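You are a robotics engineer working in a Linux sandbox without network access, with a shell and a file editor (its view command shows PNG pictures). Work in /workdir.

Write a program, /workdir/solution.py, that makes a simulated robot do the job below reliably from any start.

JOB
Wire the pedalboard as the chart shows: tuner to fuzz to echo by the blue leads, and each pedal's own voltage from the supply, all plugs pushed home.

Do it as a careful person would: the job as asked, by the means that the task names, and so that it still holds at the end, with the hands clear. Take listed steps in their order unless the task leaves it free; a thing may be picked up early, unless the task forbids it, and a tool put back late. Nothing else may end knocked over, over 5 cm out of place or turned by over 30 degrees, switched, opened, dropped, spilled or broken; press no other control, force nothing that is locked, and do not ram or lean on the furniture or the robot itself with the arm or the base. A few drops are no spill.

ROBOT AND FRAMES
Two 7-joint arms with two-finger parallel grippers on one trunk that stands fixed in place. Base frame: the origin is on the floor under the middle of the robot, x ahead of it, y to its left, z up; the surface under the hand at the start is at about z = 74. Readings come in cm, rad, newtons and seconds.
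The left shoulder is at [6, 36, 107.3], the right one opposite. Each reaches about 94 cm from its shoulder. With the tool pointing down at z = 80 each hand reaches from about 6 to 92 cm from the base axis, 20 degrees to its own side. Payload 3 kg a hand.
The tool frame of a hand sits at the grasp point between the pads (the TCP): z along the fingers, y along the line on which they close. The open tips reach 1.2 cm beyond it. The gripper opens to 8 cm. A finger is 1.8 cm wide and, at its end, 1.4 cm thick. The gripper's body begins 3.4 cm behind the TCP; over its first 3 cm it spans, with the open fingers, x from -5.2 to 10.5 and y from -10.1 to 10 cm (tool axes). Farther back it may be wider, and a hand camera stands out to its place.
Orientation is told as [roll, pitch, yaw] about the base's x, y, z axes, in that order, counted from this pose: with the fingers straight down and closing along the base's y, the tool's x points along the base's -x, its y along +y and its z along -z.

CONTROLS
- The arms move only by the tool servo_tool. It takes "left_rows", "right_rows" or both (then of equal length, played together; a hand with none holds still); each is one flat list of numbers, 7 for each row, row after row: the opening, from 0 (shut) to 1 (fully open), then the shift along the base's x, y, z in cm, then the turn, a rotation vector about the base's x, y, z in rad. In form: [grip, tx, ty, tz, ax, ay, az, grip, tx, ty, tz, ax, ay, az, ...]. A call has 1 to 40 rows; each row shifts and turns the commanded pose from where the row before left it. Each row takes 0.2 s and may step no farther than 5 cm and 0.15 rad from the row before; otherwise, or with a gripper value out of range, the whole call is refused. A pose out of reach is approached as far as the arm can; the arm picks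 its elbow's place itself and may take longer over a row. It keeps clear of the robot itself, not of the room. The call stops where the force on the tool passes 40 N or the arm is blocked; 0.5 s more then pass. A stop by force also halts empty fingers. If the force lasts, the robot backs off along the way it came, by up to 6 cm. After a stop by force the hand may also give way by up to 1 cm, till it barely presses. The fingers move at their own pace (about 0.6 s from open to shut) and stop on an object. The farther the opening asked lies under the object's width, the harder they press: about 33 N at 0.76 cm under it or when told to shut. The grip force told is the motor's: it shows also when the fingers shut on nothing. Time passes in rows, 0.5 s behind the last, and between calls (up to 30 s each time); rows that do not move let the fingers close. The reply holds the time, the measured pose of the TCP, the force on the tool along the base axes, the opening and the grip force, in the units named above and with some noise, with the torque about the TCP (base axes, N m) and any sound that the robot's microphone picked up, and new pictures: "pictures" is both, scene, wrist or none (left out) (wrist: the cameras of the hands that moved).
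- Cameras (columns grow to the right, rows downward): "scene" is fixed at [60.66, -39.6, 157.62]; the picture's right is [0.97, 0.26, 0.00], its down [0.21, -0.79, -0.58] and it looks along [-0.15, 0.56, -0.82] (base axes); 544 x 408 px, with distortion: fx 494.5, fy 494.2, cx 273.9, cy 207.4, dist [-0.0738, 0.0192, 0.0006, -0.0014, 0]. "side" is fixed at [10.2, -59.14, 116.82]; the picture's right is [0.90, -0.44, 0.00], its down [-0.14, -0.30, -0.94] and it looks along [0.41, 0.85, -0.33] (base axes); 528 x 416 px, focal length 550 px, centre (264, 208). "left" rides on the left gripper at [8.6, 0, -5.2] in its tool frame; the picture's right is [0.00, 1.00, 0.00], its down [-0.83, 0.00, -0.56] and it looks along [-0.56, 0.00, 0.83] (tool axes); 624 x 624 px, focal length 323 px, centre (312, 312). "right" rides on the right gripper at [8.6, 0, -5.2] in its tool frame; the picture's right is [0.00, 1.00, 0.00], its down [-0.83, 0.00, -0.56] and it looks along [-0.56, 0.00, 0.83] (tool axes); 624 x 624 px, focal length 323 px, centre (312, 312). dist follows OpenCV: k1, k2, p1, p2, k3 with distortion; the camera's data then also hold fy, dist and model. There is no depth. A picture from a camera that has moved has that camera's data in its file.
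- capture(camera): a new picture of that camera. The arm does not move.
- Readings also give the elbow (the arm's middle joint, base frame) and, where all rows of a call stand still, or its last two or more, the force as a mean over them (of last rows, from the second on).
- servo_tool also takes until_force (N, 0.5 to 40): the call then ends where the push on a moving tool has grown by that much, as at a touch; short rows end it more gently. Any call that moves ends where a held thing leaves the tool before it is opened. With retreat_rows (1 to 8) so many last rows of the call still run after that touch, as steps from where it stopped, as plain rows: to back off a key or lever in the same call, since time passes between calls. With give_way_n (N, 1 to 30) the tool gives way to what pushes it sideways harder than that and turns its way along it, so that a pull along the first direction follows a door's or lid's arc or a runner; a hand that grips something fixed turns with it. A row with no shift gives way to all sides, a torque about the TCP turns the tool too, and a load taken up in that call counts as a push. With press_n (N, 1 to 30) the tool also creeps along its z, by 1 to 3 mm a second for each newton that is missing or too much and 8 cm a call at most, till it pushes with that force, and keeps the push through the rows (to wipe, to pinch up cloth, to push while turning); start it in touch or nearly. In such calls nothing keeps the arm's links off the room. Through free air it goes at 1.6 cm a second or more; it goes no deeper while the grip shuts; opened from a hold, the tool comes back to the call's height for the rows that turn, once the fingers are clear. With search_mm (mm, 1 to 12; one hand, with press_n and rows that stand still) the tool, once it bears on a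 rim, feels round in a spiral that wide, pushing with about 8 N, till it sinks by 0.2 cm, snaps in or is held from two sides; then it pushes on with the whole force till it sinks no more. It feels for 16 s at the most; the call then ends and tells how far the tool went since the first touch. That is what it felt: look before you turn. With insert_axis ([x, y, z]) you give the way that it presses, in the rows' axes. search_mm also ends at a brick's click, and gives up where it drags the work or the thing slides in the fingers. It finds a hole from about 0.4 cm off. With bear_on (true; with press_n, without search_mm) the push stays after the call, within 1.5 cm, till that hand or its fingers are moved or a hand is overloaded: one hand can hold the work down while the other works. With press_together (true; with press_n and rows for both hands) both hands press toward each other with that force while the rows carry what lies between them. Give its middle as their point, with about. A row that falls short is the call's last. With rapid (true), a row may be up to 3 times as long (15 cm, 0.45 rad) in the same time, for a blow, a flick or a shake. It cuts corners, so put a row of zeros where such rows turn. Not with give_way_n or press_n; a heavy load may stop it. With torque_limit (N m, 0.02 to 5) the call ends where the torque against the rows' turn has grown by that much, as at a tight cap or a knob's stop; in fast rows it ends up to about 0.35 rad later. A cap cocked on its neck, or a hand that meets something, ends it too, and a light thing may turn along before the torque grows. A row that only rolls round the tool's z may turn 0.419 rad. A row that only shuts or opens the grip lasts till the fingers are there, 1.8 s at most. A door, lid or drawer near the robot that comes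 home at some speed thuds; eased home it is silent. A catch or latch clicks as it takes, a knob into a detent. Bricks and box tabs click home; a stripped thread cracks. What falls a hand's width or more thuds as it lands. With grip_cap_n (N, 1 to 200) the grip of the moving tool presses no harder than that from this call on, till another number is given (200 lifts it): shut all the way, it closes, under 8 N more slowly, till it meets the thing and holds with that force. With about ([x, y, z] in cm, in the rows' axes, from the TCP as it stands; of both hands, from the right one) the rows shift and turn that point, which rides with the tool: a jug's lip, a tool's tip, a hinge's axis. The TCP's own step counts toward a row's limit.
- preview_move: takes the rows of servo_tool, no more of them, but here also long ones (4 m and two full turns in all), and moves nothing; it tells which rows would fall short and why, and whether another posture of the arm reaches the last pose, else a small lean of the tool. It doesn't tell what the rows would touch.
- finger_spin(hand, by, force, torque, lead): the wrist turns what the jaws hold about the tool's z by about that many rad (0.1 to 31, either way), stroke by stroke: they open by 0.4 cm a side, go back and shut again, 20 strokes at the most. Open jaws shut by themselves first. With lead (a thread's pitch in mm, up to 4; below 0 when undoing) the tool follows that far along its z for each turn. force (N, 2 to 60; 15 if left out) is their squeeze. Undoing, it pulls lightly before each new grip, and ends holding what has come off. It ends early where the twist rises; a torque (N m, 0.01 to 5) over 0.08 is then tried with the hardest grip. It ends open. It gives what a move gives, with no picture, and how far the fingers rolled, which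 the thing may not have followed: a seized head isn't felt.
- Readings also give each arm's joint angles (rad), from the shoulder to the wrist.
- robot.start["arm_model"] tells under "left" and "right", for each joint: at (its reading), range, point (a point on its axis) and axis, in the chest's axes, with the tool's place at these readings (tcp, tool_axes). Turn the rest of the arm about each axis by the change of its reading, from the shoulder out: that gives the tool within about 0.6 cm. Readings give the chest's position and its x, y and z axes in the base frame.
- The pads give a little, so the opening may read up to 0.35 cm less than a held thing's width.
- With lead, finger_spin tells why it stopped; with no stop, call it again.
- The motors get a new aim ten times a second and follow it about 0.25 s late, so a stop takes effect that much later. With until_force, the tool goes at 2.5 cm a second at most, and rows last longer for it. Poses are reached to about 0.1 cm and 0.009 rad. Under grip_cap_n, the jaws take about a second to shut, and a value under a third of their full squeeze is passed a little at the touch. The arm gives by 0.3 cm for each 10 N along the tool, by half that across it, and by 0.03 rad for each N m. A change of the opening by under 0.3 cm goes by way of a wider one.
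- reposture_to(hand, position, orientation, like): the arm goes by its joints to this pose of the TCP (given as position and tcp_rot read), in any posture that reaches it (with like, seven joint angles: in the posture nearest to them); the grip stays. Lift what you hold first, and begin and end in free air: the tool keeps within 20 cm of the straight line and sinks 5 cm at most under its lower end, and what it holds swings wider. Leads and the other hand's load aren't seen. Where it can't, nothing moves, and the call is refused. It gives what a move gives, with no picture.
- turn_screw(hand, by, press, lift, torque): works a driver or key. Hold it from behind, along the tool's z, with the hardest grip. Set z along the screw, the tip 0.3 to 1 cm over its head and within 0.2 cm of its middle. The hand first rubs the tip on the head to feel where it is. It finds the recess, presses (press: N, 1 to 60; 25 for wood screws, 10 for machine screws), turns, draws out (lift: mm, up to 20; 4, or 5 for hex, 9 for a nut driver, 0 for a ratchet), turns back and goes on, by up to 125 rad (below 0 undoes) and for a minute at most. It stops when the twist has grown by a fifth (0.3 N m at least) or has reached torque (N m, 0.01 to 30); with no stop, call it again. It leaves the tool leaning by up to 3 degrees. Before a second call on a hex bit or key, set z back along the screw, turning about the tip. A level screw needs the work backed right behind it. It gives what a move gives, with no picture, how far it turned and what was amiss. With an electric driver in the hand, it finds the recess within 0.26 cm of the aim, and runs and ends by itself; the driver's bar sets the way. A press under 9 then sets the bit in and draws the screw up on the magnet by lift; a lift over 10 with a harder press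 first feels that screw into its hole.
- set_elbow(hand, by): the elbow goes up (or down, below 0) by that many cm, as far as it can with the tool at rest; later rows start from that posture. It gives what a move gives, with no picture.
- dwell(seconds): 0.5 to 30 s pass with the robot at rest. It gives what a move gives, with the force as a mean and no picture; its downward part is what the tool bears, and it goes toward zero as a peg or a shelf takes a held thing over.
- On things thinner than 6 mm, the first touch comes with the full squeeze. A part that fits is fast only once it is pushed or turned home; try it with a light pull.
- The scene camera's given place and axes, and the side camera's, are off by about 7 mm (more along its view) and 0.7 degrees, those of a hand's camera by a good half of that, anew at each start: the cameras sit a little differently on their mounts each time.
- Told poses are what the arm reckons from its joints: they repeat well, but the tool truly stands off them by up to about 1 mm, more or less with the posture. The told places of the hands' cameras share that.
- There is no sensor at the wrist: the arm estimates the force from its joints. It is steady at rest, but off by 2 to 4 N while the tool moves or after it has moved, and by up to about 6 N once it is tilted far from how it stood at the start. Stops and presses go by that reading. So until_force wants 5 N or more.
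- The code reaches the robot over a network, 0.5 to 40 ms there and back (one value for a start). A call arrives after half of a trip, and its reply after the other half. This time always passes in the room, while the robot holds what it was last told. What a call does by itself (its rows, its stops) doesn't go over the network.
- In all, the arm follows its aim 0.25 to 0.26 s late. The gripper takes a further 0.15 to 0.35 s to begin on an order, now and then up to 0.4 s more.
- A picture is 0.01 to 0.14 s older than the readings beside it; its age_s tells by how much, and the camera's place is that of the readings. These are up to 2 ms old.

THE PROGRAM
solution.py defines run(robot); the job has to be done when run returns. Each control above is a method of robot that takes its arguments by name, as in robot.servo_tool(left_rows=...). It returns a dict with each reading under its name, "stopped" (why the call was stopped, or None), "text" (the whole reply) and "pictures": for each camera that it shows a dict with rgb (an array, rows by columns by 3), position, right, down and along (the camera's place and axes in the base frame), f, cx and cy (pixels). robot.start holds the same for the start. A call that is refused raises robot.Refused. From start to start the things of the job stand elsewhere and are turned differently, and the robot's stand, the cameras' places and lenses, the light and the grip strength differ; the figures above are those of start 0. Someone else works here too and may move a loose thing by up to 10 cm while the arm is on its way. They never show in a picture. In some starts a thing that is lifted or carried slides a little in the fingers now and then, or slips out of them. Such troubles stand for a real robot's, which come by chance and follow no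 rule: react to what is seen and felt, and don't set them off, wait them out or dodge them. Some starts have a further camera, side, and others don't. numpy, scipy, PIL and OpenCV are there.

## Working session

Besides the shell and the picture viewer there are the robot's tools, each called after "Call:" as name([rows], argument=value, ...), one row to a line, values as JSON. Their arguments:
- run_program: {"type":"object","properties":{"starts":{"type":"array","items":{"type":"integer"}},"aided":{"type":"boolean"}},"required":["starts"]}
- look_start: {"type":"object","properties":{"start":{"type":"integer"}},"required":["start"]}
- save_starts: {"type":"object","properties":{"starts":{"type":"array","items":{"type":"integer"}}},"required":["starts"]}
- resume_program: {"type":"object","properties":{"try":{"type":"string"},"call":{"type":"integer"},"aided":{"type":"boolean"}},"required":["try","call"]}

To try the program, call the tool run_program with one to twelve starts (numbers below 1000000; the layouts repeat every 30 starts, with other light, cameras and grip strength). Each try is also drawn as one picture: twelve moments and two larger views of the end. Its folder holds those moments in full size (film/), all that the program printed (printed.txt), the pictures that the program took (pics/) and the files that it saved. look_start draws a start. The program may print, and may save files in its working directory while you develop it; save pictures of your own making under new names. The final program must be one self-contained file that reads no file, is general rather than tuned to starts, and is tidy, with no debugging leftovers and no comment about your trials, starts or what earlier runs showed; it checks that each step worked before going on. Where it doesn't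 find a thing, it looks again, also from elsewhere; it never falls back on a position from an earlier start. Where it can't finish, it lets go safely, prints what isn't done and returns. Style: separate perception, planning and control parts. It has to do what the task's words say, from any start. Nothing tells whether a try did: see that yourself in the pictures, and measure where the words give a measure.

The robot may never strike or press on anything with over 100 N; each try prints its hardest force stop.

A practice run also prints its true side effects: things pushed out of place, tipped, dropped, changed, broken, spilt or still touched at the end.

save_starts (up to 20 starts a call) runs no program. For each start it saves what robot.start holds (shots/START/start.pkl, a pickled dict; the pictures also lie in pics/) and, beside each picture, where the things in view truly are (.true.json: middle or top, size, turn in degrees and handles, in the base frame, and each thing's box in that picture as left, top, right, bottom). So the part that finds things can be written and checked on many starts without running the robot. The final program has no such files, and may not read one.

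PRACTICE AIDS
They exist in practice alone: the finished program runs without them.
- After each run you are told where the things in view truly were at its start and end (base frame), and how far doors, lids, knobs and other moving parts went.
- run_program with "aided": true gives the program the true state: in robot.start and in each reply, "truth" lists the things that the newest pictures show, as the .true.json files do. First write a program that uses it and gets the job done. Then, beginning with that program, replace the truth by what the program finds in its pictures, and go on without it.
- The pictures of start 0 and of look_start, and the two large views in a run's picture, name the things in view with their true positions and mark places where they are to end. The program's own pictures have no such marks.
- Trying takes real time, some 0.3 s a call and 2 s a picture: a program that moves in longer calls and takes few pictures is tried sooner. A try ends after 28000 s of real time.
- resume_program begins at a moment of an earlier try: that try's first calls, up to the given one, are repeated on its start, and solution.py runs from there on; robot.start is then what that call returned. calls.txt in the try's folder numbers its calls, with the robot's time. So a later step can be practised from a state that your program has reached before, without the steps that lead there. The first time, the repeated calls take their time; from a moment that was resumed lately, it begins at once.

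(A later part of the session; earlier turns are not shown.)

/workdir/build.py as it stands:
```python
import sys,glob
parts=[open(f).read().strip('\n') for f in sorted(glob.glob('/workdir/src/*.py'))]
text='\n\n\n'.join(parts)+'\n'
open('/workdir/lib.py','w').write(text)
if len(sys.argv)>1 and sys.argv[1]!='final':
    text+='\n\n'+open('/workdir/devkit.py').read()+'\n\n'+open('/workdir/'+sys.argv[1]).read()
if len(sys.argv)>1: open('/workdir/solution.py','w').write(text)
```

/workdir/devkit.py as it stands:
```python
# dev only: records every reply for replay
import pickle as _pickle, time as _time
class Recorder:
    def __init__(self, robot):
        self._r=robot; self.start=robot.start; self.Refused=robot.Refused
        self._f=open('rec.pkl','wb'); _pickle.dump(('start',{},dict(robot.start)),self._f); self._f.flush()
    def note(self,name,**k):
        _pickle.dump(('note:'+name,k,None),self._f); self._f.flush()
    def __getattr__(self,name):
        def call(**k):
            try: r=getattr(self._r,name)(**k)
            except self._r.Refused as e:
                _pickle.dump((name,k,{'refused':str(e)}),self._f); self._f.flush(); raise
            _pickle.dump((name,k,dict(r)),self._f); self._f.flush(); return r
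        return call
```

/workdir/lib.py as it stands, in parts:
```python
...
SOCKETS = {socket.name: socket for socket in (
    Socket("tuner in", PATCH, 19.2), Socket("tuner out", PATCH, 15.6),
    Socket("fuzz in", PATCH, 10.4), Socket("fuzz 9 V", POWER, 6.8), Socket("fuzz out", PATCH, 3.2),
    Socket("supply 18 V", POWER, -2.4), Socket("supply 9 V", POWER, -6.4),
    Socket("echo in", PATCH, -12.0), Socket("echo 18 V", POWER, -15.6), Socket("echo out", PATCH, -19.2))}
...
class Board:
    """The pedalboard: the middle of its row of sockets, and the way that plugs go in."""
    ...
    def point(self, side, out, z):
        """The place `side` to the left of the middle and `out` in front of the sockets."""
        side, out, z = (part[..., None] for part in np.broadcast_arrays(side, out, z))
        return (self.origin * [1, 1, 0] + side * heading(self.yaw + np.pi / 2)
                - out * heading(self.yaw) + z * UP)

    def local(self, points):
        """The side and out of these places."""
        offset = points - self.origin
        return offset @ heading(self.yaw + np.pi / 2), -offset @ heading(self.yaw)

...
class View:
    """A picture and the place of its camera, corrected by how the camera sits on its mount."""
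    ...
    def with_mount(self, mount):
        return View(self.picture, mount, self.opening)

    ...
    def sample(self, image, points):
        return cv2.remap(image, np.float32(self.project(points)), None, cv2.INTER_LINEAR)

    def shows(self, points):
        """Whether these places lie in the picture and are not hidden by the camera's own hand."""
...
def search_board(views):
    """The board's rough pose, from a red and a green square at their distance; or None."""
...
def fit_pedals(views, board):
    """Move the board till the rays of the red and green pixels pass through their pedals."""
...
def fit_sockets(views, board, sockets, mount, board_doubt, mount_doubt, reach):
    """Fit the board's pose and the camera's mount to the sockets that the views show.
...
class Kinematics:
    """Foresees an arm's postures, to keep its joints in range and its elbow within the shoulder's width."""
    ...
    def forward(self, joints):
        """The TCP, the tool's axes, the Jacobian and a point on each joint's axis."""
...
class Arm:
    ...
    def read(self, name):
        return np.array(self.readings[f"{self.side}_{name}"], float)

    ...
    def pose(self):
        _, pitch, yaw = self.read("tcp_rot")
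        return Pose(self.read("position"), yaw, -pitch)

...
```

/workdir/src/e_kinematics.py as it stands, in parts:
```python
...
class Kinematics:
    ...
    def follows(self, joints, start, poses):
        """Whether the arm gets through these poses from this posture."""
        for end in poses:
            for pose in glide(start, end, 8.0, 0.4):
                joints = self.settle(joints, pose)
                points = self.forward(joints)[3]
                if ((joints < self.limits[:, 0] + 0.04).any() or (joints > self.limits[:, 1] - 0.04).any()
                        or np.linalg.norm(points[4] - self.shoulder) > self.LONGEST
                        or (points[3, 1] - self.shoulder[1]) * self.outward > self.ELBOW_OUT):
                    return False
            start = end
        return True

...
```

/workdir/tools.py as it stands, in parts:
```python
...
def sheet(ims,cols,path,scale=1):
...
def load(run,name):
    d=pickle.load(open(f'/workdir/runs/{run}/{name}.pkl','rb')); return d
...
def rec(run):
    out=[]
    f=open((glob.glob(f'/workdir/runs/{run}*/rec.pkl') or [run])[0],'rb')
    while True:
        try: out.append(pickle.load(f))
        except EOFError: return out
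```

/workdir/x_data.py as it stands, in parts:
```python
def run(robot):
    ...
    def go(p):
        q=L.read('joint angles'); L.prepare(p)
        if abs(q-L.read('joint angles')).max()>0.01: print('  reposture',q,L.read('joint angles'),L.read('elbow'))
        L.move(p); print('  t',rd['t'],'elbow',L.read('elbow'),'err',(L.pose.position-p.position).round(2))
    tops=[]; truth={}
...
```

```bash
cd /workdir; cat > t2.py <<'EOF'
from lib import *
from tools import *
R=rec('009_start16'); s=R[0][2]
K=Kinematics(s['arm_model']['left'],np.array(s['chest position']),s['chest axes'])
for n,k,r in R[1:]:
    if n=='servo_tool':
        q=np.array(r['left_joint angles']); print(r['left_position'],r['left_tcp_rot'],q,np.linalg.norm(K.forward(q)[3][4]-K.shoulder).round(1))
print(R[-1][2]['text']); print(np.array(R[-1][1]['left_rows']).reshape(-1,7).sum(0))
ims=[r['pictures']['left']['rgb'] for run in('009_start16',) for n,k,r in rec(run) if n=='capture']
sheet(ims,4,'tmp/a.png',0.75)
EOF
python t2.py
```

```text
[55.91, 36.59, 100.94] [0.0, 0.002, 0.0] [-1.40e-02 -7.00e-02  2.00e-03  2.32e+00  2.00e-03  8.94e-01 -1.20e-02] 43.5
[66.39, 21.58, 101.02] [0.0, 0.15, -0.049] [ 0.127  0.36   0.113  1.714 -0.012  1.218  0.192] 58.5
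[65.79, 9.52, 101.07] [0.001, 0.152, -0.059] [ 0.262  0.466  0.171  1.557 -0.024  1.265  0.372] 61.6
[65.24, -2.24, 101.04] [0.002, 0.143, -0.054] [ 0.414  0.646  0.202  1.276 -0.052  1.354  0.545] 66.2
[63.9, -3.24, 88.9] [-0.005, -0.246, 0.384] [ 0.642  0.613 -0.017  1.709 -0.302  0.707  1.23 ] 58.6
[64.49, 6.62, 88.03] [0.007, -0.251, -0.473] [ 0.206  0.499  0.255  2.002 -0.283  0.415  0.19 ] 52.0
[69.62, 9.49, 85.95] [-0.005, 0.0, -0.056] [ 0.239  0.689  0.182  1.634 -0.148  0.831  0.424] 60.1
[65.03, 12.88, 87.9] [-0.003, -0.248, 0.337] [ 0.422  0.45  -0.038  2.035 -0.312  0.487  0.99 ] 51.1
[65.49, 22.63, 89.18] [0.007, -0.251, -0.524] [-0.138  0.38   0.342  2.175 -0.126  0.368 -0.243] 47.5
[72.19, 42.63, 86.9] [-0.002, 0.002, 0.855] [-0.059  0.599 -0.045  1.752  0.042  0.791  0.728] 57.7
[62.17, 25.12, 86.96] [0.0, -0.005, 0.838] [ 0.194  0.367  0.     2.143 -0.007  0.628  1.035] 48.4
[61.49, 1.74, 86.99] [0.001, 0.007, -0.958] [ 0.208  0.604  0.384  1.798 -0.307  0.805 -0.213] 56.7
[72.74, -9.61, 86.98] [0.0, -0.005, -0.953] [ 0.513  1.299  0.293  0.51  -0.288  1.349 -0.295] 71.9
t: 25.3
left_position: [72.74, -9.61, 86.98]
left_tcp_rot: [0.0, -0.005, -0.953]
left_force: [3.4, 0.5, -0.5]
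left_torque: [-0.05, 0.39, 0.15]
left_opening: 8.0
left_finger_force: 0.0
left_joint angles: [0.513, 1.299, 0.293, 0.51, -0.288, 1.349, -0.295]
left_elbow: [33.2, 17.99, 108.21]
left hand out of reach, approached as far as the arm can: row 5 (row 5: the arm is stretched; short by 4.1 cm and 0.0 rad)
right_position: [40.03, -31.96, 110.01]
right_tcp_rot: [0.0, -0.002, 0.0]
right_force: [0.6, -0.3, 0.2]
right_torque: [0.13, 0.1, 0.01]
right_opening: 8.0
right_finger_force: 0.0
right_joint angles: [0.168, -0.675, -0.042, 2.621, -0.03, 1.194, 0.145]
right_elbow: [-7.1, -38.59, 137.1]
left joints allow a turn about the tool's z of: [3.316, -2.443]
chest position: [0.01, -0.01, 107.3]
chest axes: [[1.0, 0.0, 0.0], [0.0, 1.0, 0.0001], [0.0, -0.0001, 1.0]]
[ 5.00000000e+00  1.40879434e+01 -1.42286968e+01  1.00000000e-02
 -6.30042695e-03 -3.20961430e-03  5.33824577e-04]
```

View /workdir/tmp/a.png

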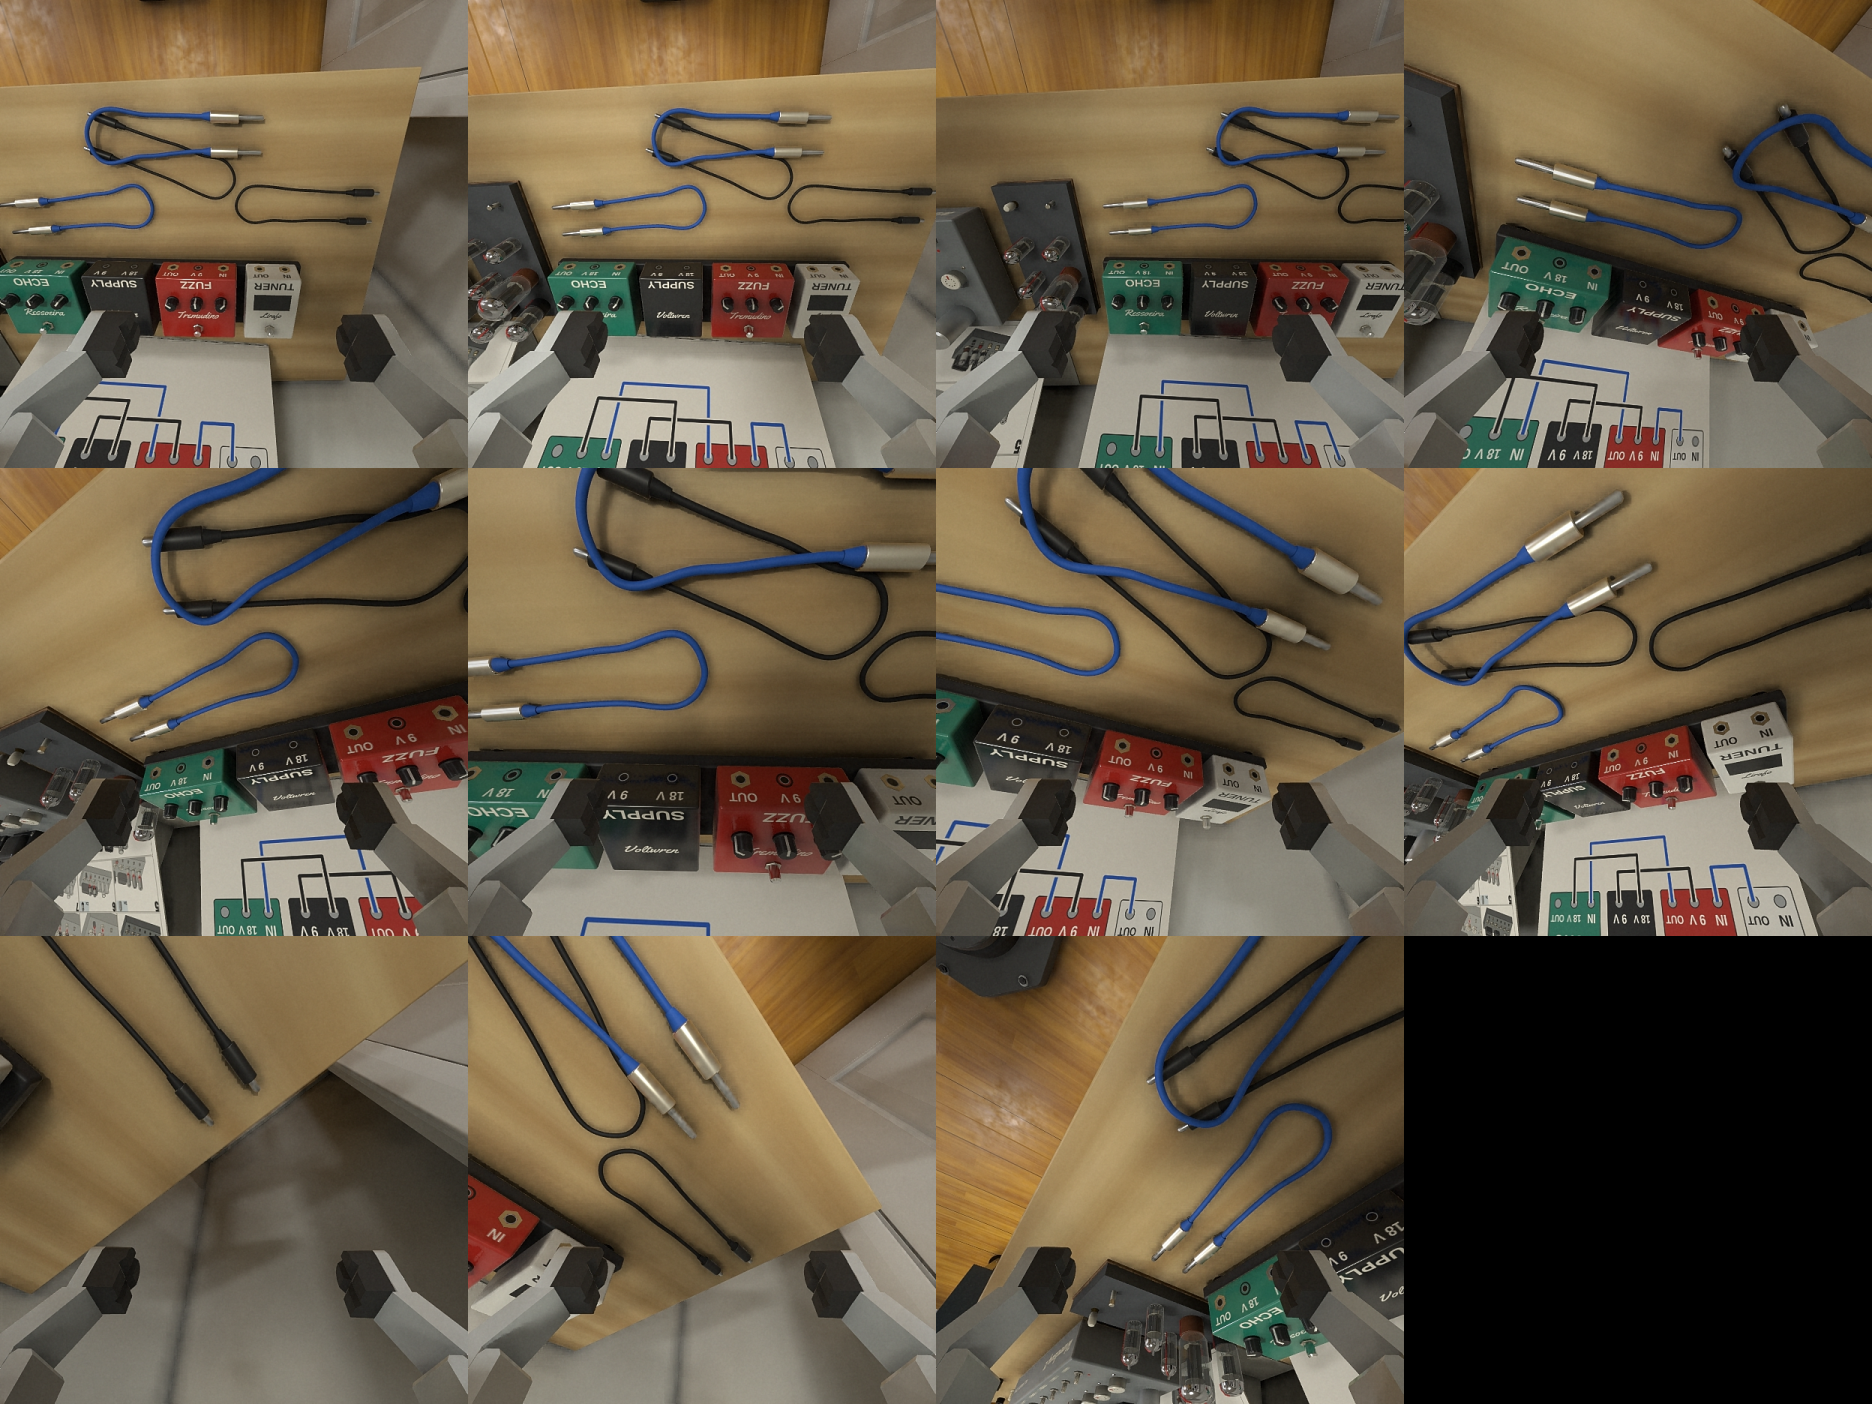

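```bash
cd /workdir; python - <<'EOF'
p='src/e_kinematics.py'; s=open(p).read()
s=s.replace("""                points = self.forward(joints)[3]
                if ((joints < self.limits[:, 0] + 0.04).any() or (joints > self.limits[:, 1] - 0.04).any()
""","""                tcp, _, _, points = self.forward(joints)
                if ((joints < self.limits[:, 0] + 0.04).any() or (joints > self.limits[:, 1] - 0.04).any()
                        or np.linalg.norm(tcp - pose.position) > 0.3
""")
open(p,'w').write(s)
p='x_data.py'; s=open(p).read()
s=s.replace("; print('  t',rd['t'],'elbow',L.read('elbow'),'err',(L.pose.position-p.position).round(2))","")
s=s.replace("print('  reposture',q,L.read('joint angles'),L.read('elbow'))","print('  reposture',L.read('elbow'))")
open(p,'w').write(s)
EOF
python build.py x_data.py
```

```text
(no output)
```

Call:
run_program(starts=[1,2,3,4,5,6,7,8,9], aided=true)

```text
start 1: the program ran to its end; ended at 26 s after 25 calls; force stops 0; side effects: none; picture: runs/010_start1/film.png
truly, at the start (base frame, cm): blue patch lead middle [49.8, 21.6, 74.3]; patch plug middle [48.3, 33.0, 74.7], turned -3.0 degrees; patch plug middle [52.5, 32.8, 74.7], turned -3.0 degrees; blue patch lead middle [66.4, 14.3, 74.4]; patch plug middle [66.4, 2.8, 74.7], turned 170.0 degrees; patch plug middle [62.3, 3.5, 74.7], turned 168.0 degrees; black power lead middle [64.3, 16.1, 74.4]; power plug middle [61.1, 26.3, 74.5], turned 6.0 degrees; power plug middle [65.8, 26.4, 74.6], turned 6.0 degrees; black power lead middle [57.0, 1.2, 74.3]; power plug middle [64.1, -6.4, 74.5], turned -148.0 degrees; power plug middle [60.6, -8.6, 74.5], turned -148.0 degrees; door lever middle [33.9, 55.1, 102.1], turned to -0.0 degrees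 (shut 0.0, open 40.0); small valve middle [63.4, -18.4, 78.2], turned -30.0 degrees; rectifier valve middle [69.2, -18.4, 79.4], turned -65.0 degrees; fuse middle [57.5, -18.4, 76.0], turned -90.0 degrees
truly, at the end (base frame, cm): blue patch lead middle [49.8, 21.6, 74.3]; patch plug middle [48.3, 33.0, 74.7], turned -3.0 degrees; patch plug middle [52.5, 32.8, 74.7], turned -3.0 degrees; blue patch lead middle [66.4, 14.3, 74.4]; patch plug middle [66.4, 2.8, 74.7], turned 170.0 degrees; patch plug middle [62.3, 3.5, 74.7], turned 168.0 degrees; black power lead middle [64.3, 16.1, 74.4]; power plug middle [61.1, 26.3, 74.5], turned 6.0 degrees; power plug middle [65.8, 26.4, 74.6], turned 6.0 degrees; black power lead middle [57.0, 1.2, 74.3]; power plug middle [64.1, -6.4, 74.5], turned -148.0 degrees; power plug middle [60.6, -8.6, 74.5], turned -148.0 degrees; rectifier valve middle [69.2, -18.4, 79.4], turned -65.0 degrees; small valve middle [63.4, -18.4, 78.2], turned -30.0 degrees; power valve middle [75.0, -18.4, 78.7], turned -50.0 degrees; valve block middle [66.2, -21.0, 75.0], turned -90.0 degrees
truly, parts that move: door lever turns from 0 (shut) to 40 (open) degrees: -0 at the start, -0 to -0 on the way, -0 at the end
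pedals [76.20034426 16.47172313  0.        ] -0.8423132652207524
sockets [76.96782466 16.70449829 77.91831935] -0.4541249562918867 [ 0.042  0.401 -0.423 -0.005  0.001 -0.009] 28
real 32.91942048072815

start 2: the program ran to its end; ended at 26 s after 25 calls; force stops 0; side effects: none; picture: runs/010_start2/film.png
truly, at the start (base frame, cm): blue patch lead middle [38.5, 25.1, 74.3]; patch plug middle [39.0, 36.6, 74.7], turned -13.0 degrees; patch plug middle [43.1, 35.7, 74.7], turned -13.0 degrees; blue patch lead middle [43.5, 5.1, 74.7]; patch plug middle [52.0, -2.6, 74.7], turned -141.0 degrees; patch plug middle [48.7, -5.3, 74.7], turned -141.0 degrees; black power lead middle [50.1, 26.6, 74.3]; power plug middle [48.8, 37.0, 74.5], turned -4.0 degrees; power plug middle [53.0, 36.7, 74.5], turned -4.0 degrees; black power lead middle [43.6, 10.2, 74.3]; power plug middle [41.8, -0.1, 74.5], turned 158.0 degrees; power plug middle [37.9, 1.5, 74.5], turned 158.0 degrees; rectifier valve middle [59.2, -18.4, 79.4], turned -65.0 degrees; power valve middle [65.0, -18.4, 78.7], turned -50.0 degrees; power valve middle [65.0, -23.6, 78.7], turned -145.0 degrees; small valve middle [53.4, -18.4, 78.2], turned -30.0 degrees
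truly, at the end (base frame, cm): blue patch lead middle [38.5, 25.1, 74.3]; patch plug middle [39.0, 36.6, 74.7], turned -13.0 degrees; patch plug middle [43.1, 35.7, 74.7], turned -13.0 degrees; blue patch lead middle [43.5, 5.1, 74.7]; patch plug middle [52.0, -2.6, 74.7], turned -141.0 degrees; patch plug middle [48.7, -5.3, 74.7], turned -141.0 degrees; black power lead middle [50.1, 26.6, 74.3]; power plug middle [48.8, 37.0, 74.5], turned -4.0 degrees; power plug middle [53.0, 36.7, 74.5], turned -4.0 degrees; black power lead middle [43.6, 10.2, 74.3]; power plug middle [41.8, -0.1, 74.5], turned 158.0 degrees; power plug middle [37.9, 1.5, 74.5], turned 158.0 degrees; rectifier valve middle [59.2, -18.4, 79.4], turned -65.0 degrees; small valve middle [53.4, -18.4, 78.2], turned -30.0 degrees; power valve middle [65.0, -18.4, 78.7], turned -50.0 degrees; fuse middle [47.5, -18.4, 76.0], turned -90.0 degrees
truly, parts that move: door lever turns from 0 (shut) to 40 (open) degrees: -0 at the start, -0 to -0 on the way, -0 at the end
pedals [64.06726118 10.59724679  0.        ] -5.613455351844847
sockets [65.03683661 10.37714112 77.93139023] -5.510884646803818 [-0.313  0.773 -0.821  0.001  0.003 -0.004] 29
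real 30.814920663833618

start 3: the program ran to its end; ended at 23 s after 25 calls; force stops 0; side effects: none; picture: runs/010_start3/film.png
truly, at the start (base frame, cm): blue patch lead middle [49.5, 21.2, 74.3]; patch plug middle [48.7, 32.8, 74.7], turned -7.0 degrees; patch plug middle [52.9, 32.3, 74.7], turned -7.0 degrees; blue patch lead middle [56.0, 6.8, 74.8]; patch plug middle [62.7, -2.7, 74.7], turned 42.0 degrees; patch plug middle [59.8, -2.8, 74.8], turned 11.0 degrees; black power lead middle [61.1, 16.2, 74.4]; power plug middle [57.5, 25.5, 74.6], turned 8.0 degrees; power plug middle [61.3, 27.0, 74.5], turned 8.0 degrees; black power lead middle [57.1, 8.0, 74.4]; power plug middle [54.6, -2.0, 74.5], turned 158.0 degrees; power plug middle [50.9, -0.6, 74.5], turned 156.0 degrees; door lever middle [33.9, 60.1, 102.1], turned to -0.0 degrees (shut 0.0, open 40.0); fuse middle [57.5, -13.4, 76.0], turned -90.0 degrees; pilot bulb middle [57.5, -18.6, 76.5], turned -90.0 degrees; small valve middle [63.4, -13.4, 78.2], turned -30.0 degrees
truly, at the end (base frame, cm): blue patch lead middle [49.5, 21.2, 74.3]; patch plug middle [48.7, 32.8, 74.7], turned -7.0 degrees; patch plug middle [52.9, 32.3, 74.7], turned -7.0 degrees; blue patch lead middle [56.0, 6.8, 74.8]; patch plug middle [62.7, -2.7, 74.7], turned 42.0 degrees; patch plug middle [59.8, -2.8, 74.8], turned 11.0 degrees; black power lead middle [61.1, 16.2, 74.4]; power plug middle [57.5, 25.5, 74.6], turned 8.0 degrees; power plug middle [61.3, 27.0, 74.5], turned 8.0 degrees; black power lead middle [57.1, 8.0, 74.4]; power plug middle [54.6, -2.0, 74.5], turned 158.0 degrees; power plug middle [50.9, -0.6, 74.5], turned 156.0 degrees; rectifier valve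 middle [69.2, -13.4, 79.4], turned -65.0 degrees; small valve middle [63.4, -13.4, 78.2], turned -30.0 degrees; power valve middle [75.0, -13.4, 78.7], turned -50.0 degrees; small valve middle [63.4, -18.6, 78.2], turned -70.0 degrees
truly, parts that move: door lever turns from 0 (shut) to 40 (open) degrees: -0 at the start, -0 to -0 on the way, -0 at the end
pedals [76.08866271 20.77901718  0.        ] 3.2595446369487893
sockets [76.09840033 21.30112007 77.94186485] 3.1713474019306775 [ 0.415  0.363 -0.209  0.008 -0.002 -0.003] 26
real 30.09522271156311

start 4: the program ran to its end; ended at 23 s after 25 calls; force stops 0; side effects: none; picture: runs/010_start4/film.png
truly, at the start (base frame, cm): blue patch lead middle [49.2, 25.1, 74.3]; patch plug middle [50.0, 36.6, 74.7], turned -15.0 degrees; patch plug middle [54.1, 35.5, 74.7], turned -15.0 degrees; blue patch lead middle [65.1, 1.0, 74.3]; patch plug middle [64.5, -10.6, 74.7], turned 166.0 degrees; patch plug middle [60.4, -9.6, 74.7], turned 166.0 degrees; black power lead middle [56.7, 15.9, 74.3]; power plug middle [58.4, 26.5, 74.5], turned -21.0 degrees; power plug middle [62.9, 24.2, 74.5], turned -26.0 degrees; black power lead middle [53.8, 8.9, 74.4]; power plug middle [54.3, -1.9, 74.5], turned 171.0 degrees; power plug middle [49.1, -0.2, 74.5], turned 169.0 degrees; door lever middle [33.9, 55.1, 102.1], turned to -0.0 degrees (shut 0.0, open 40.0); rectifier valve middle [69.2, -18.4, 79.4], turned -65.0 degrees; small valve middle [63.4, -18.4, 78.2], turned -30.0 degrees; power valve middle [75.0, -18.4, 78.7], turned -50.0 degrees
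truly, at the end (base frame, cm): blue patch lead middle [49.2, 25.1, 74.3]; patch plug middle [50.0, 36.6, 74.7], turned -15.0 degrees; patch plug middle [54.1, 35.5, 74.7], turned -15.0 degrees; blue patch lead middle [65.1, 1.0, 74.3]; patch plug middle [64.5, -10.6, 74.7], turned 166.0 degrees; patch plug middle [60.4, -9.6, 74.7], turned 166.0 degrees; black power lead middle [56.7, 15.9, 74.3]; power plug middle [58.4, 26.5, 74.5], turned -21.0 degrees; power plug middle [62.9, 24.2, 74.5], turned -26.0 degrees; black power lead middle [53.8, 8.9, 74.4]; power plug middle [54.3, -1.9, 74.5], turned 171.0 degrees; power plug middle [49.1, -0.2, 74.5], turned 169.0 degrees; rectifier valve middle [69.2, -18.4, 79.4], turned -65.0 degrees; small valve middle [63.4, -18.4, 78.2], turned -30.0 degrees; small valve middle [63.4, -23.6, 78.2], turned -70.0 degrees; fuse middle [57.5, -18.4, 76.0], turned -90.0 degrees
truly, parts that move: door lever turns from 0 (shut) to 40 (open) degrees: -0 at the start, -0 to -0 on the way, -0 at the end
pedals [72.63757472 17.35641181  0.        ] 3.2835945458385862
sockets [72.62991604 17.53204365 77.93690513] 3.053709331766143 [-0.011  0.395 -0.04   0.007  0.002  0.002] 28
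real 28.916255235671997

start 5: the program ran to its end; ended at 26 s after 27 calls; force stops 0; side effects: none; picture: runs/010_start5/film.png
truly, at the start (base frame, cm): blue patch lead middle [55.4, 23.1, 74.6]; patch plug middle [54.5, 34.5, 74.7], turned -5.0 degrees; patch plug middle [57.4, 34.3, 74.7], turned -2.0 degrees; blue patch lead middle [65.2, 15.4, 74.3]; patch plug middle [66.6, 4.0, 74.7], turned 176.0 degrees; patch plug middle [62.4, 4.3, 74.7], turned 176.0 degrees; black power lead middle [65.2, 30.1, 74.3]; power plug middle [62.4, 40.2, 74.5], turned 4.0 degrees; power plug middle [66.6, 40.5, 74.5], turned 4.0 degrees; black power lead middle [57.5, 19.4, 74.3]; power plug middle [58.8, 9.0, 74.5], turned 173.0 degrees; power plug middle [53.1, 9.5, 74.5], turned 170.0 degrees; door lever middle [38.9, 60.1, 102.1], turned to -0.0 degrees (shut 0.0, open 40.0); fuse middle [62.5, -13.4, 76.0], turned -90.0 degrees; pilot bulb middle [62.5, -18.6, 76.5], turned -90.0 degrees; door middle [10.0, 60.1, 99.9], turned to 0.0 degrees (shut 0.0, open 100.0)
truly, at the end (base frame, cm): blue patch lead middle [55.4, 23.1, 74.6]; patch plug middle [54.5, 34.5, 74.7], turned -5.0 degrees; patch plug middle [57.4, 34.3, 74.7], turned -2.0 degrees; blue patch lead middle [65.2, 15.4, 74.3]; patch plug middle [66.6, 4.0, 74.7], turned 176.0 degrees; patch plug middle [62.4, 4.3, 74.7], turned 176.0 degrees; black power lead middle [65.2, 30.1, 74.3]; black power lead middle [57.5, 19.4, 74.3]; power plug middle [58.8, 9.0, 74.5], turned 173.0 degrees; power plug middle [53.1, 9.5, 74.5], turned 170.0 degrees; small valve middle [68.4, -13.4, 78.2], turned -30.0 degrees; rectifier valve middle [74.2, -13.4, 79.4], turned -65.0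 degrees; fuse middle [62.5, -13.4, 76.0], turned -90.0 degrees; valve block middle [71.3, -16.0, 75.0], turned -90.0 degrees; small valve middle [68.4, -18.6, 78.2], turned -70.0 degrees; power valve middle [80.0, -13.4, 78.7], turned -50.0 degrees
truly, parts that move: door lever turns from 0 (shut) to 40 (open) degrees: -0 at the start, -0 to -0 on the way, -0 at the end; door turns from 0 (shut) to 100 (open) degrees: 0 at the start, 0 to 0 on the way, 0 at the end
pedals [77.30404388 16.07244575  0.        ] -3.4193683914057442
  reposture [ 21.1   31.   135.81]
sockets [77.26816347 16.17217659 77.91942452] -4.109047432146928 [ 0.267  0.041 -0.58   0.002 -0.007  0.005] 26
  reposture [ 20.21  35.9  136.7 ]
real 33.73484992980957

start 6: the program ran to its end; ended at 27 s after 27 calls; force stops 0; side effects: none; picture: runs/010_start6/film.png
truly, at the start (base frame, cm): blue patch lead middle [39.4, 25.6, 74.5]; patch plug middle [39.6, 37.2, 74.7], turned -11.0 degrees; patch plug middle [43.7, 36.2, 74.7], turned -11.0 degrees; blue patch lead middle [49.4, 12.4, 74.3]; patch plug middle [51.4, 1.0, 74.7], turned 180.0 degrees; patch plug middle [47.2, 1.0, 74.7], turned 180.0 degrees; black power lead middle [59.3, 32.8, 74.3]; power plug middle [54.5, 41.9, 74.5], turned 19.0 degrees; power plug middle [58.4, 43.3, 74.5], turned 19.0 degrees; black power lead middle [38.4, 16.0, 74.3]; power plug middle [43.6, 7.0, 74.5], turned -162.0 degrees; power plug middle [39.6, 5.6, 74.5], turned -161.0 degrees; door lever middle [23.9, 60.1, 102.1], turned to -0.0 degrees (shut 0.0, open 40.0); small valve middle [53.4, -13.4, 78.2], turned -30.0 degrees; fuse middle [47.5, -13.4, 76.0], turned -90.0 degrees; rectifier valve middle [59.2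, -13.4, 79.4], turned -65.0 degrees
truly, at the end (base frame, cm): blue patch lead middle [39.4, 25.6, 74.5]; patch plug middle [39.6, 37.2, 74.7], turned -11.0 degrees; patch plug middle [43.7, 36.2, 74.7], turned -11.0 degrees; blue patch lead middle [49.4, 12.4, 74.3]; patch plug middle [51.4, 1.0, 74.7], turned 180.0 degrees; patch plug middle [47.2, 1.0, 74.7], turned 180.0 degrees; black power lead middle [59.3, 32.8, 74.3]; power plug middle [54.5, 41.9, 74.5], turned 19.0 degrees; power plug middle [58.4, 43.3, 74.5], turned 19.0 degrees; black power lead middle [38.4, 16.0, 74.3]; power plug middle [43.6, 7.0, 74.5], turned -162.0 degrees; power plug middle [39.6, 5.6, 74.5], turned -161.0 degrees; rectifier valve middle [59.2, -13.4, 79.4], turned -65.0 degrees; small valve middle [53.4, -13.4, 78.2], turned -30.0 degrees; fuse middle [47.5, -13.4, 76.0], turned -90.0 degrees; power valve middle [65.0, -13.4, 78.7], turned -50.0 degrees
truly, parts that move: door lever turns from 0 (shut) to 40 (open) degrees: -0 at the start, -0 to -0 on the way, -0 at the end
pedals [64.98905615 15.46091472  0.        ] -1.3628970039965993
  reposture [ 14.6  30.2 138.3]
sockets [65.75503319 15.47971116 77.95708982] -1.1335951273364018 [-0.078  0.44  -0.138 -0.006 -0.003 -0.007] 27
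  reposture [ 24.91  37.32 133.89]
real 33.693986892700195

start 7: the program ran to its end; ended at 27 s after 25 calls; force stops 0; side effects: none; picture: runs/010_start7/film.png
truly, at the start (base frame, cm): blue patch lead middle [56.7, 15.6, 74.3]; patch plug middle [49.7, 24.8, 74.7], turned 27.0 degrees; patch plug middle [53.4, 26.7, 74.7], turned 27.0 degrees; blue patch lead middle [57.7, 0.9, 74.3]; patch plug middle [63.8, -8.9, 74.7], turned -158.0 degrees; patch plug middle [59.9, -10.4, 74.7], turned -158.0 degrees; black power lead middle [62.9, 20.6, 74.3]; power plug middle [59.6, 30.6, 74.5], turned 7.0 degrees; power plug middle [63.7, 31.1, 74.5], turned 7.0 degrees; black power lead middle [48.5, 0.3, 74.3]; power plug middle [52.3, -9.4, 74.5], turned -170.0 degrees; power plug middle [48.2, -10.1, 74.5], turned -170.0 degrees; door lever middle [33.9, 55.1, 102.1], turned to -0.0 degrees (shut 0.0, open 40.0); fuse middle [57.5, -18.4, 76.0], turned -90.0 degrees; small valve middle [63.4, -18.4, 78.2], turned -30.0 degrees; pilot bulb middle [57.5, -23.6, 76.5], turned -90.0 degrees
truly, at the end (base frame, cm): blue patch lead middle [56.7, 15.6, 74.3]; patch plug middle [49.7, 24.8, 74.7], turned 27.0 degrees; patch plug middle [53.4, 26.7, 74.7], turned 27.0 degrees; blue patch lead middle [57.7, 0.9, 74.3]; patch plug middle [63.8, -8.9, 74.7], turned -158.0 degrees; patch plug middle [59.9, -10.4, 74.7], turned -158.0 degrees; black power lead middle [62.9, 20.6, 74.3]; power plug middle [59.6, 30.6, 74.5], turned 7.0 degrees; power plug middle [63.7, 31.1, 74.5], turned 7.0 degrees; black power lead middle [48.5, 0.3, 74.3]; power plug middle [52.3, -9.4, 74.5], turned -170.0 degrees; power plug middle [48.2, -10.1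, 74.5], turned -170.0 degrees; fuse middle [57.5, -18.4, 76.0], turned -90.0 degrees; pilot bulb middle [57.5, -23.6, 76.5], turned -90.0 degrees; small valve middle [63.4, -18.4, 78.2], turned -30.0 degrees; small valve middle [63.4, -23.6, 78.2], turned -70.0 degrees
truly, parts that move: door lever turns from 0 (shut) to 40 (open) degrees: -0 at the start, -0 to -0 on the way, -0 at the end
pedals [77.82284208 13.94964774  0.        ] 1.0335067760421064
sockets [77.25187512 13.74329728 77.9342013 ] 0.22081829153720564 [ 0.002 -0.323  0.256 -0.    -0.007  0.007] 25
real 33.459797859191895

start 8: the program ran to its end; ended at 28 s after 26 calls; force stops 0; side effects: none; picture: runs/010_start8/film.png
truly, at the start (base frame, cm): blue patch lead middle [40.6, 29.8, 74.3]; patch plug middle [43.9, 40.9, 74.7], turned -28.0 degrees; patch plug middle [47.7, 38.9, 74.7], turned -28.0 degrees; blue patch lead middle [55.2, 18.4, 74.5]; patch plug middle [56.3, 6.9, 74.7], turned 178.0 degrees; patch plug middle [52.1, 7.4, 74.7], turned 175.0 degrees; black power lead middle [56.3, 20.5, 74.4]; power plug middle [49.0, 28.8, 74.6], turned 33.0 degrees; power plug middle [56.2, 31.2, 74.5], turned 14.0 degrees; black power lead middle [44.5, 15.4, 74.3]; power plug middle [46.2, 5.1, 74.5], turned 178.0 degrees; power plug middle [42.0, 5.2, 74.5], turned 178.0 degrees; door lever middle [28.9, 60.1, 102.1], turned to -0.0 degrees (shut 0.0, open 40.0); rectifier valve middle [64.2, -13.4, 79.4], turned -65.0 degrees; power valve middle [70.0, -13.4, 78.7], turned -50.0 degrees; small valve middle [58.4, -13.4, 78.2], turned -30.0 degrees
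truly, at the end (base frame, cm): blue patch lead middle [40.6, 29.8, 74.3]; patch plug middle [43.9, 40.9, 74.7], turned -28.0 degrees; patch plug middle [47.7, 38.9, 74.7], turned -28.0 degrees; blue patch lead middle [55.2, 18.4, 74.5]; patch plug middle [56.3, 6.9, 74.7], turned 178.0 degrees; patch plug middle [52.1, 7.4, 74.7], turned 175.0 degrees; black power lead middle [56.3, 20.5, 74.4]; power plug middle [49.0, 28.8, 74.6], turned 33.0 degrees; power plug middle [56.2, 31.2, 74.5], turned 14.0 degrees; black power lead middle [44.5, 15.4, 74.3]; power plug middle [46.2, 5.1, 74.5], turned 178.0 degrees; power plug middle [42.0, 5.2, 74.5], turned 178.0 degrees; fuse middle [52.5, -13.4, 76.0], turned -90.0 degrees; small valve middle [58.4, -13.4, 78.2], turned -30.0 degrees; pilot bulb middle [52.5, -18.6, 76.5], turned -90.0 degrees; rectifier valve middle [64.2, -13.4, 79.4], turned -65.0 degrees
truly, parts that move: door lever turns from 0 (shut) to 40 (open) degrees: -0 at the start, -0 to -0 on the way, -0 at the end
pedals [68.46085495 22.2093567   0.        ] -6.546603939365838
sockets [68.47451448 22.48490385 77.93342704] -6.864759830684231 [ 0.106  0.222 -0.182  0.004  0.002  0.001] 28
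real 35.01968502998352

start 9: the program ran to its end; ended at 25 s after 25 calls; force stops 0; side effects: none; picture: runs/010_start9/film.png
truly, at the start (base frame, cm): blue patch lead middle [36.4, 18.7, 74.3]; patch plug middle [39.0, 30.1, 74.7], turned -21.0 degrees; patch plug middle [42.5, 28.4, 74.7], turned -22.0 degrees; blue patch lead middle [51.0, 8.9, 74.5]; patch plug middle [52.7, -2.6, 74.7], turned 178.0 degrees; patch plug middle [48.6, -2.4, 74.7], turned 177.0 degrees; black power lead middle [47.3, 12.0, 74.3]; power plug middle [47.7, 22.1, 74.5], turned -13.0 degrees; power plug middle [51.4, 21.9, 74.5], turned -16.0 degrees; black power lead middle [41.8, 6.5, 74.4]; power plug middle [44.8, -3.2, 74.5], turned -173.0 degrees; power plug middle [41.1, -4.1, 74.5], turned -175.0 degrees; door lever middle [23.9, 55.1, 102.1], turned to -0.0 degrees (shut 0.0, open 40.0); rectifier valve middle [59.2, -18.4, 79.4], turned -65.0 degrees; small valve middle [53.4, -18.4, 78.2], turned -30.0 degrees; power valve middle [65.0, -18.4, 78.7], turned -50.0 degrees
truly, at the end (base frame, cm): blue patch lead middle [36.4, 18.7, 74.3]; patch plug middle [39.0, 30.1, 74.7], turned -21.0 degrees; patch plug middle [42.5, 28.4, 74.7], turned -22.0 degrees; blue patch lead middle [51.0, 8.9, 74.5]; patch plug middle [52.7, -2.6, 74.7], turned 178.0 degrees; patch plug middle [48.6, -2.4, 74.7], turned 177.0 degrees; black power lead middle [47.3, 12.0, 74.3]; power plug middle [47.7, 22.1, 74.5], turned -13.0 degrees; power plug middle [51.4, 21.9, 74.5], turned -16.0 degrees; black power lead middle [41.8, 6.5, 74.4]; power plug middle [44.8, -3.2, 74.5], turned -173.0 degrees; power plug middle [41.1, -4.1, 74.5], turned -175.0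 degrees; small valve middle [53.4, -18.4, 78.2], turned -30.0 degrees; fuse middle [47.5, -18.4, 76.0], turned -90.0 degrees; rectifier valve middle [59.2, -18.4, 79.4], turned -65.0 degrees; small valve middle [53.4, -23.6, 78.2], turned -70.0 degrees
truly, parts that move: door lever turns from 0 (shut) to 40 (open) degrees: -0 at the start, -0 to -0 on the way, -0 at the end
pedals [64.46766339  9.70425327  0.        ] 9.981660447255363
sockets [64.84628258  9.60192584 77.93449558] 9.96253908738112 [-0.116  0.157  0.292 -0.005 -0.003 -0.002] 25
real 34.39514660835266
```

```bash
cd /workdir
cat > data.py <<'EOF'
from lib import *
from tools import *
import os
def dataset(run):
    R=rec(run); cache=f'tmp/cal_{run}.pkl'
    V={'survey':[],'calib':[],'hover':[]}; tr={}; tag=None
    for n,k,r in R:
        if n.startswith('note:'): tag=n[5:]
        if n=='capture' and tag in V:
            V[tag].append(View(r['pictures']['left'],opening=8))
            for t in r.get('truth',[]):
                if 'plug' in t['name']: tr[tuple(np.round(t['centre'],0))]=t
    if not os.path.exists(cache):
        b=fit_pedals(V['survey'],search_board([View(p) for p in R[0][2]['pictures'].values()]))
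        b,m,ok=fit_sockets(V['calib'],b,list(SOCKETS.values()),np.zeros(6),[1,1,0.05,0.05],[.4,.4,.5,.008,.008,.008],1.0)
        pickle.dump((b.origin,b.yaw,m),open(cache,'wb'))
    o,y,m=pickle.load(open(cache,'rb'))
    return Board(o,y),m,{k:[v.with_mount(m) for v in vs] for k,vs in V.items()},list(tr.values()),R[0][2]
RUNS=['009_start0','009_start16','009_start20']+[f'010_start{i}' for i in range(1,10)]
EOF
cat > t3.py <<'EOF'
from data import *
ims=[]
for run in RUNS:
    b,m,V,T,s=dataset(run)
    ss=np.arange(38,-38,-0.125); dd=np.arange(-4,34,0.125)
    X=b.point(ss[None],dd[:,None],74.5)
    v=V['survey'][1]
    im=v.sample(v.rgb,X); im[~v.shows(X)]//=3
    for t in T:
        a,c=b.local(np.array(t['centre'])); cv2.circle(im,(int((38-a)*8),int((c+4)*8)),2,(255,0,255),-1)
    ims.append(im)
sheet(ims,3,'tmp/a.png')
EOF
python t3.py
```

```text
(no output)
```

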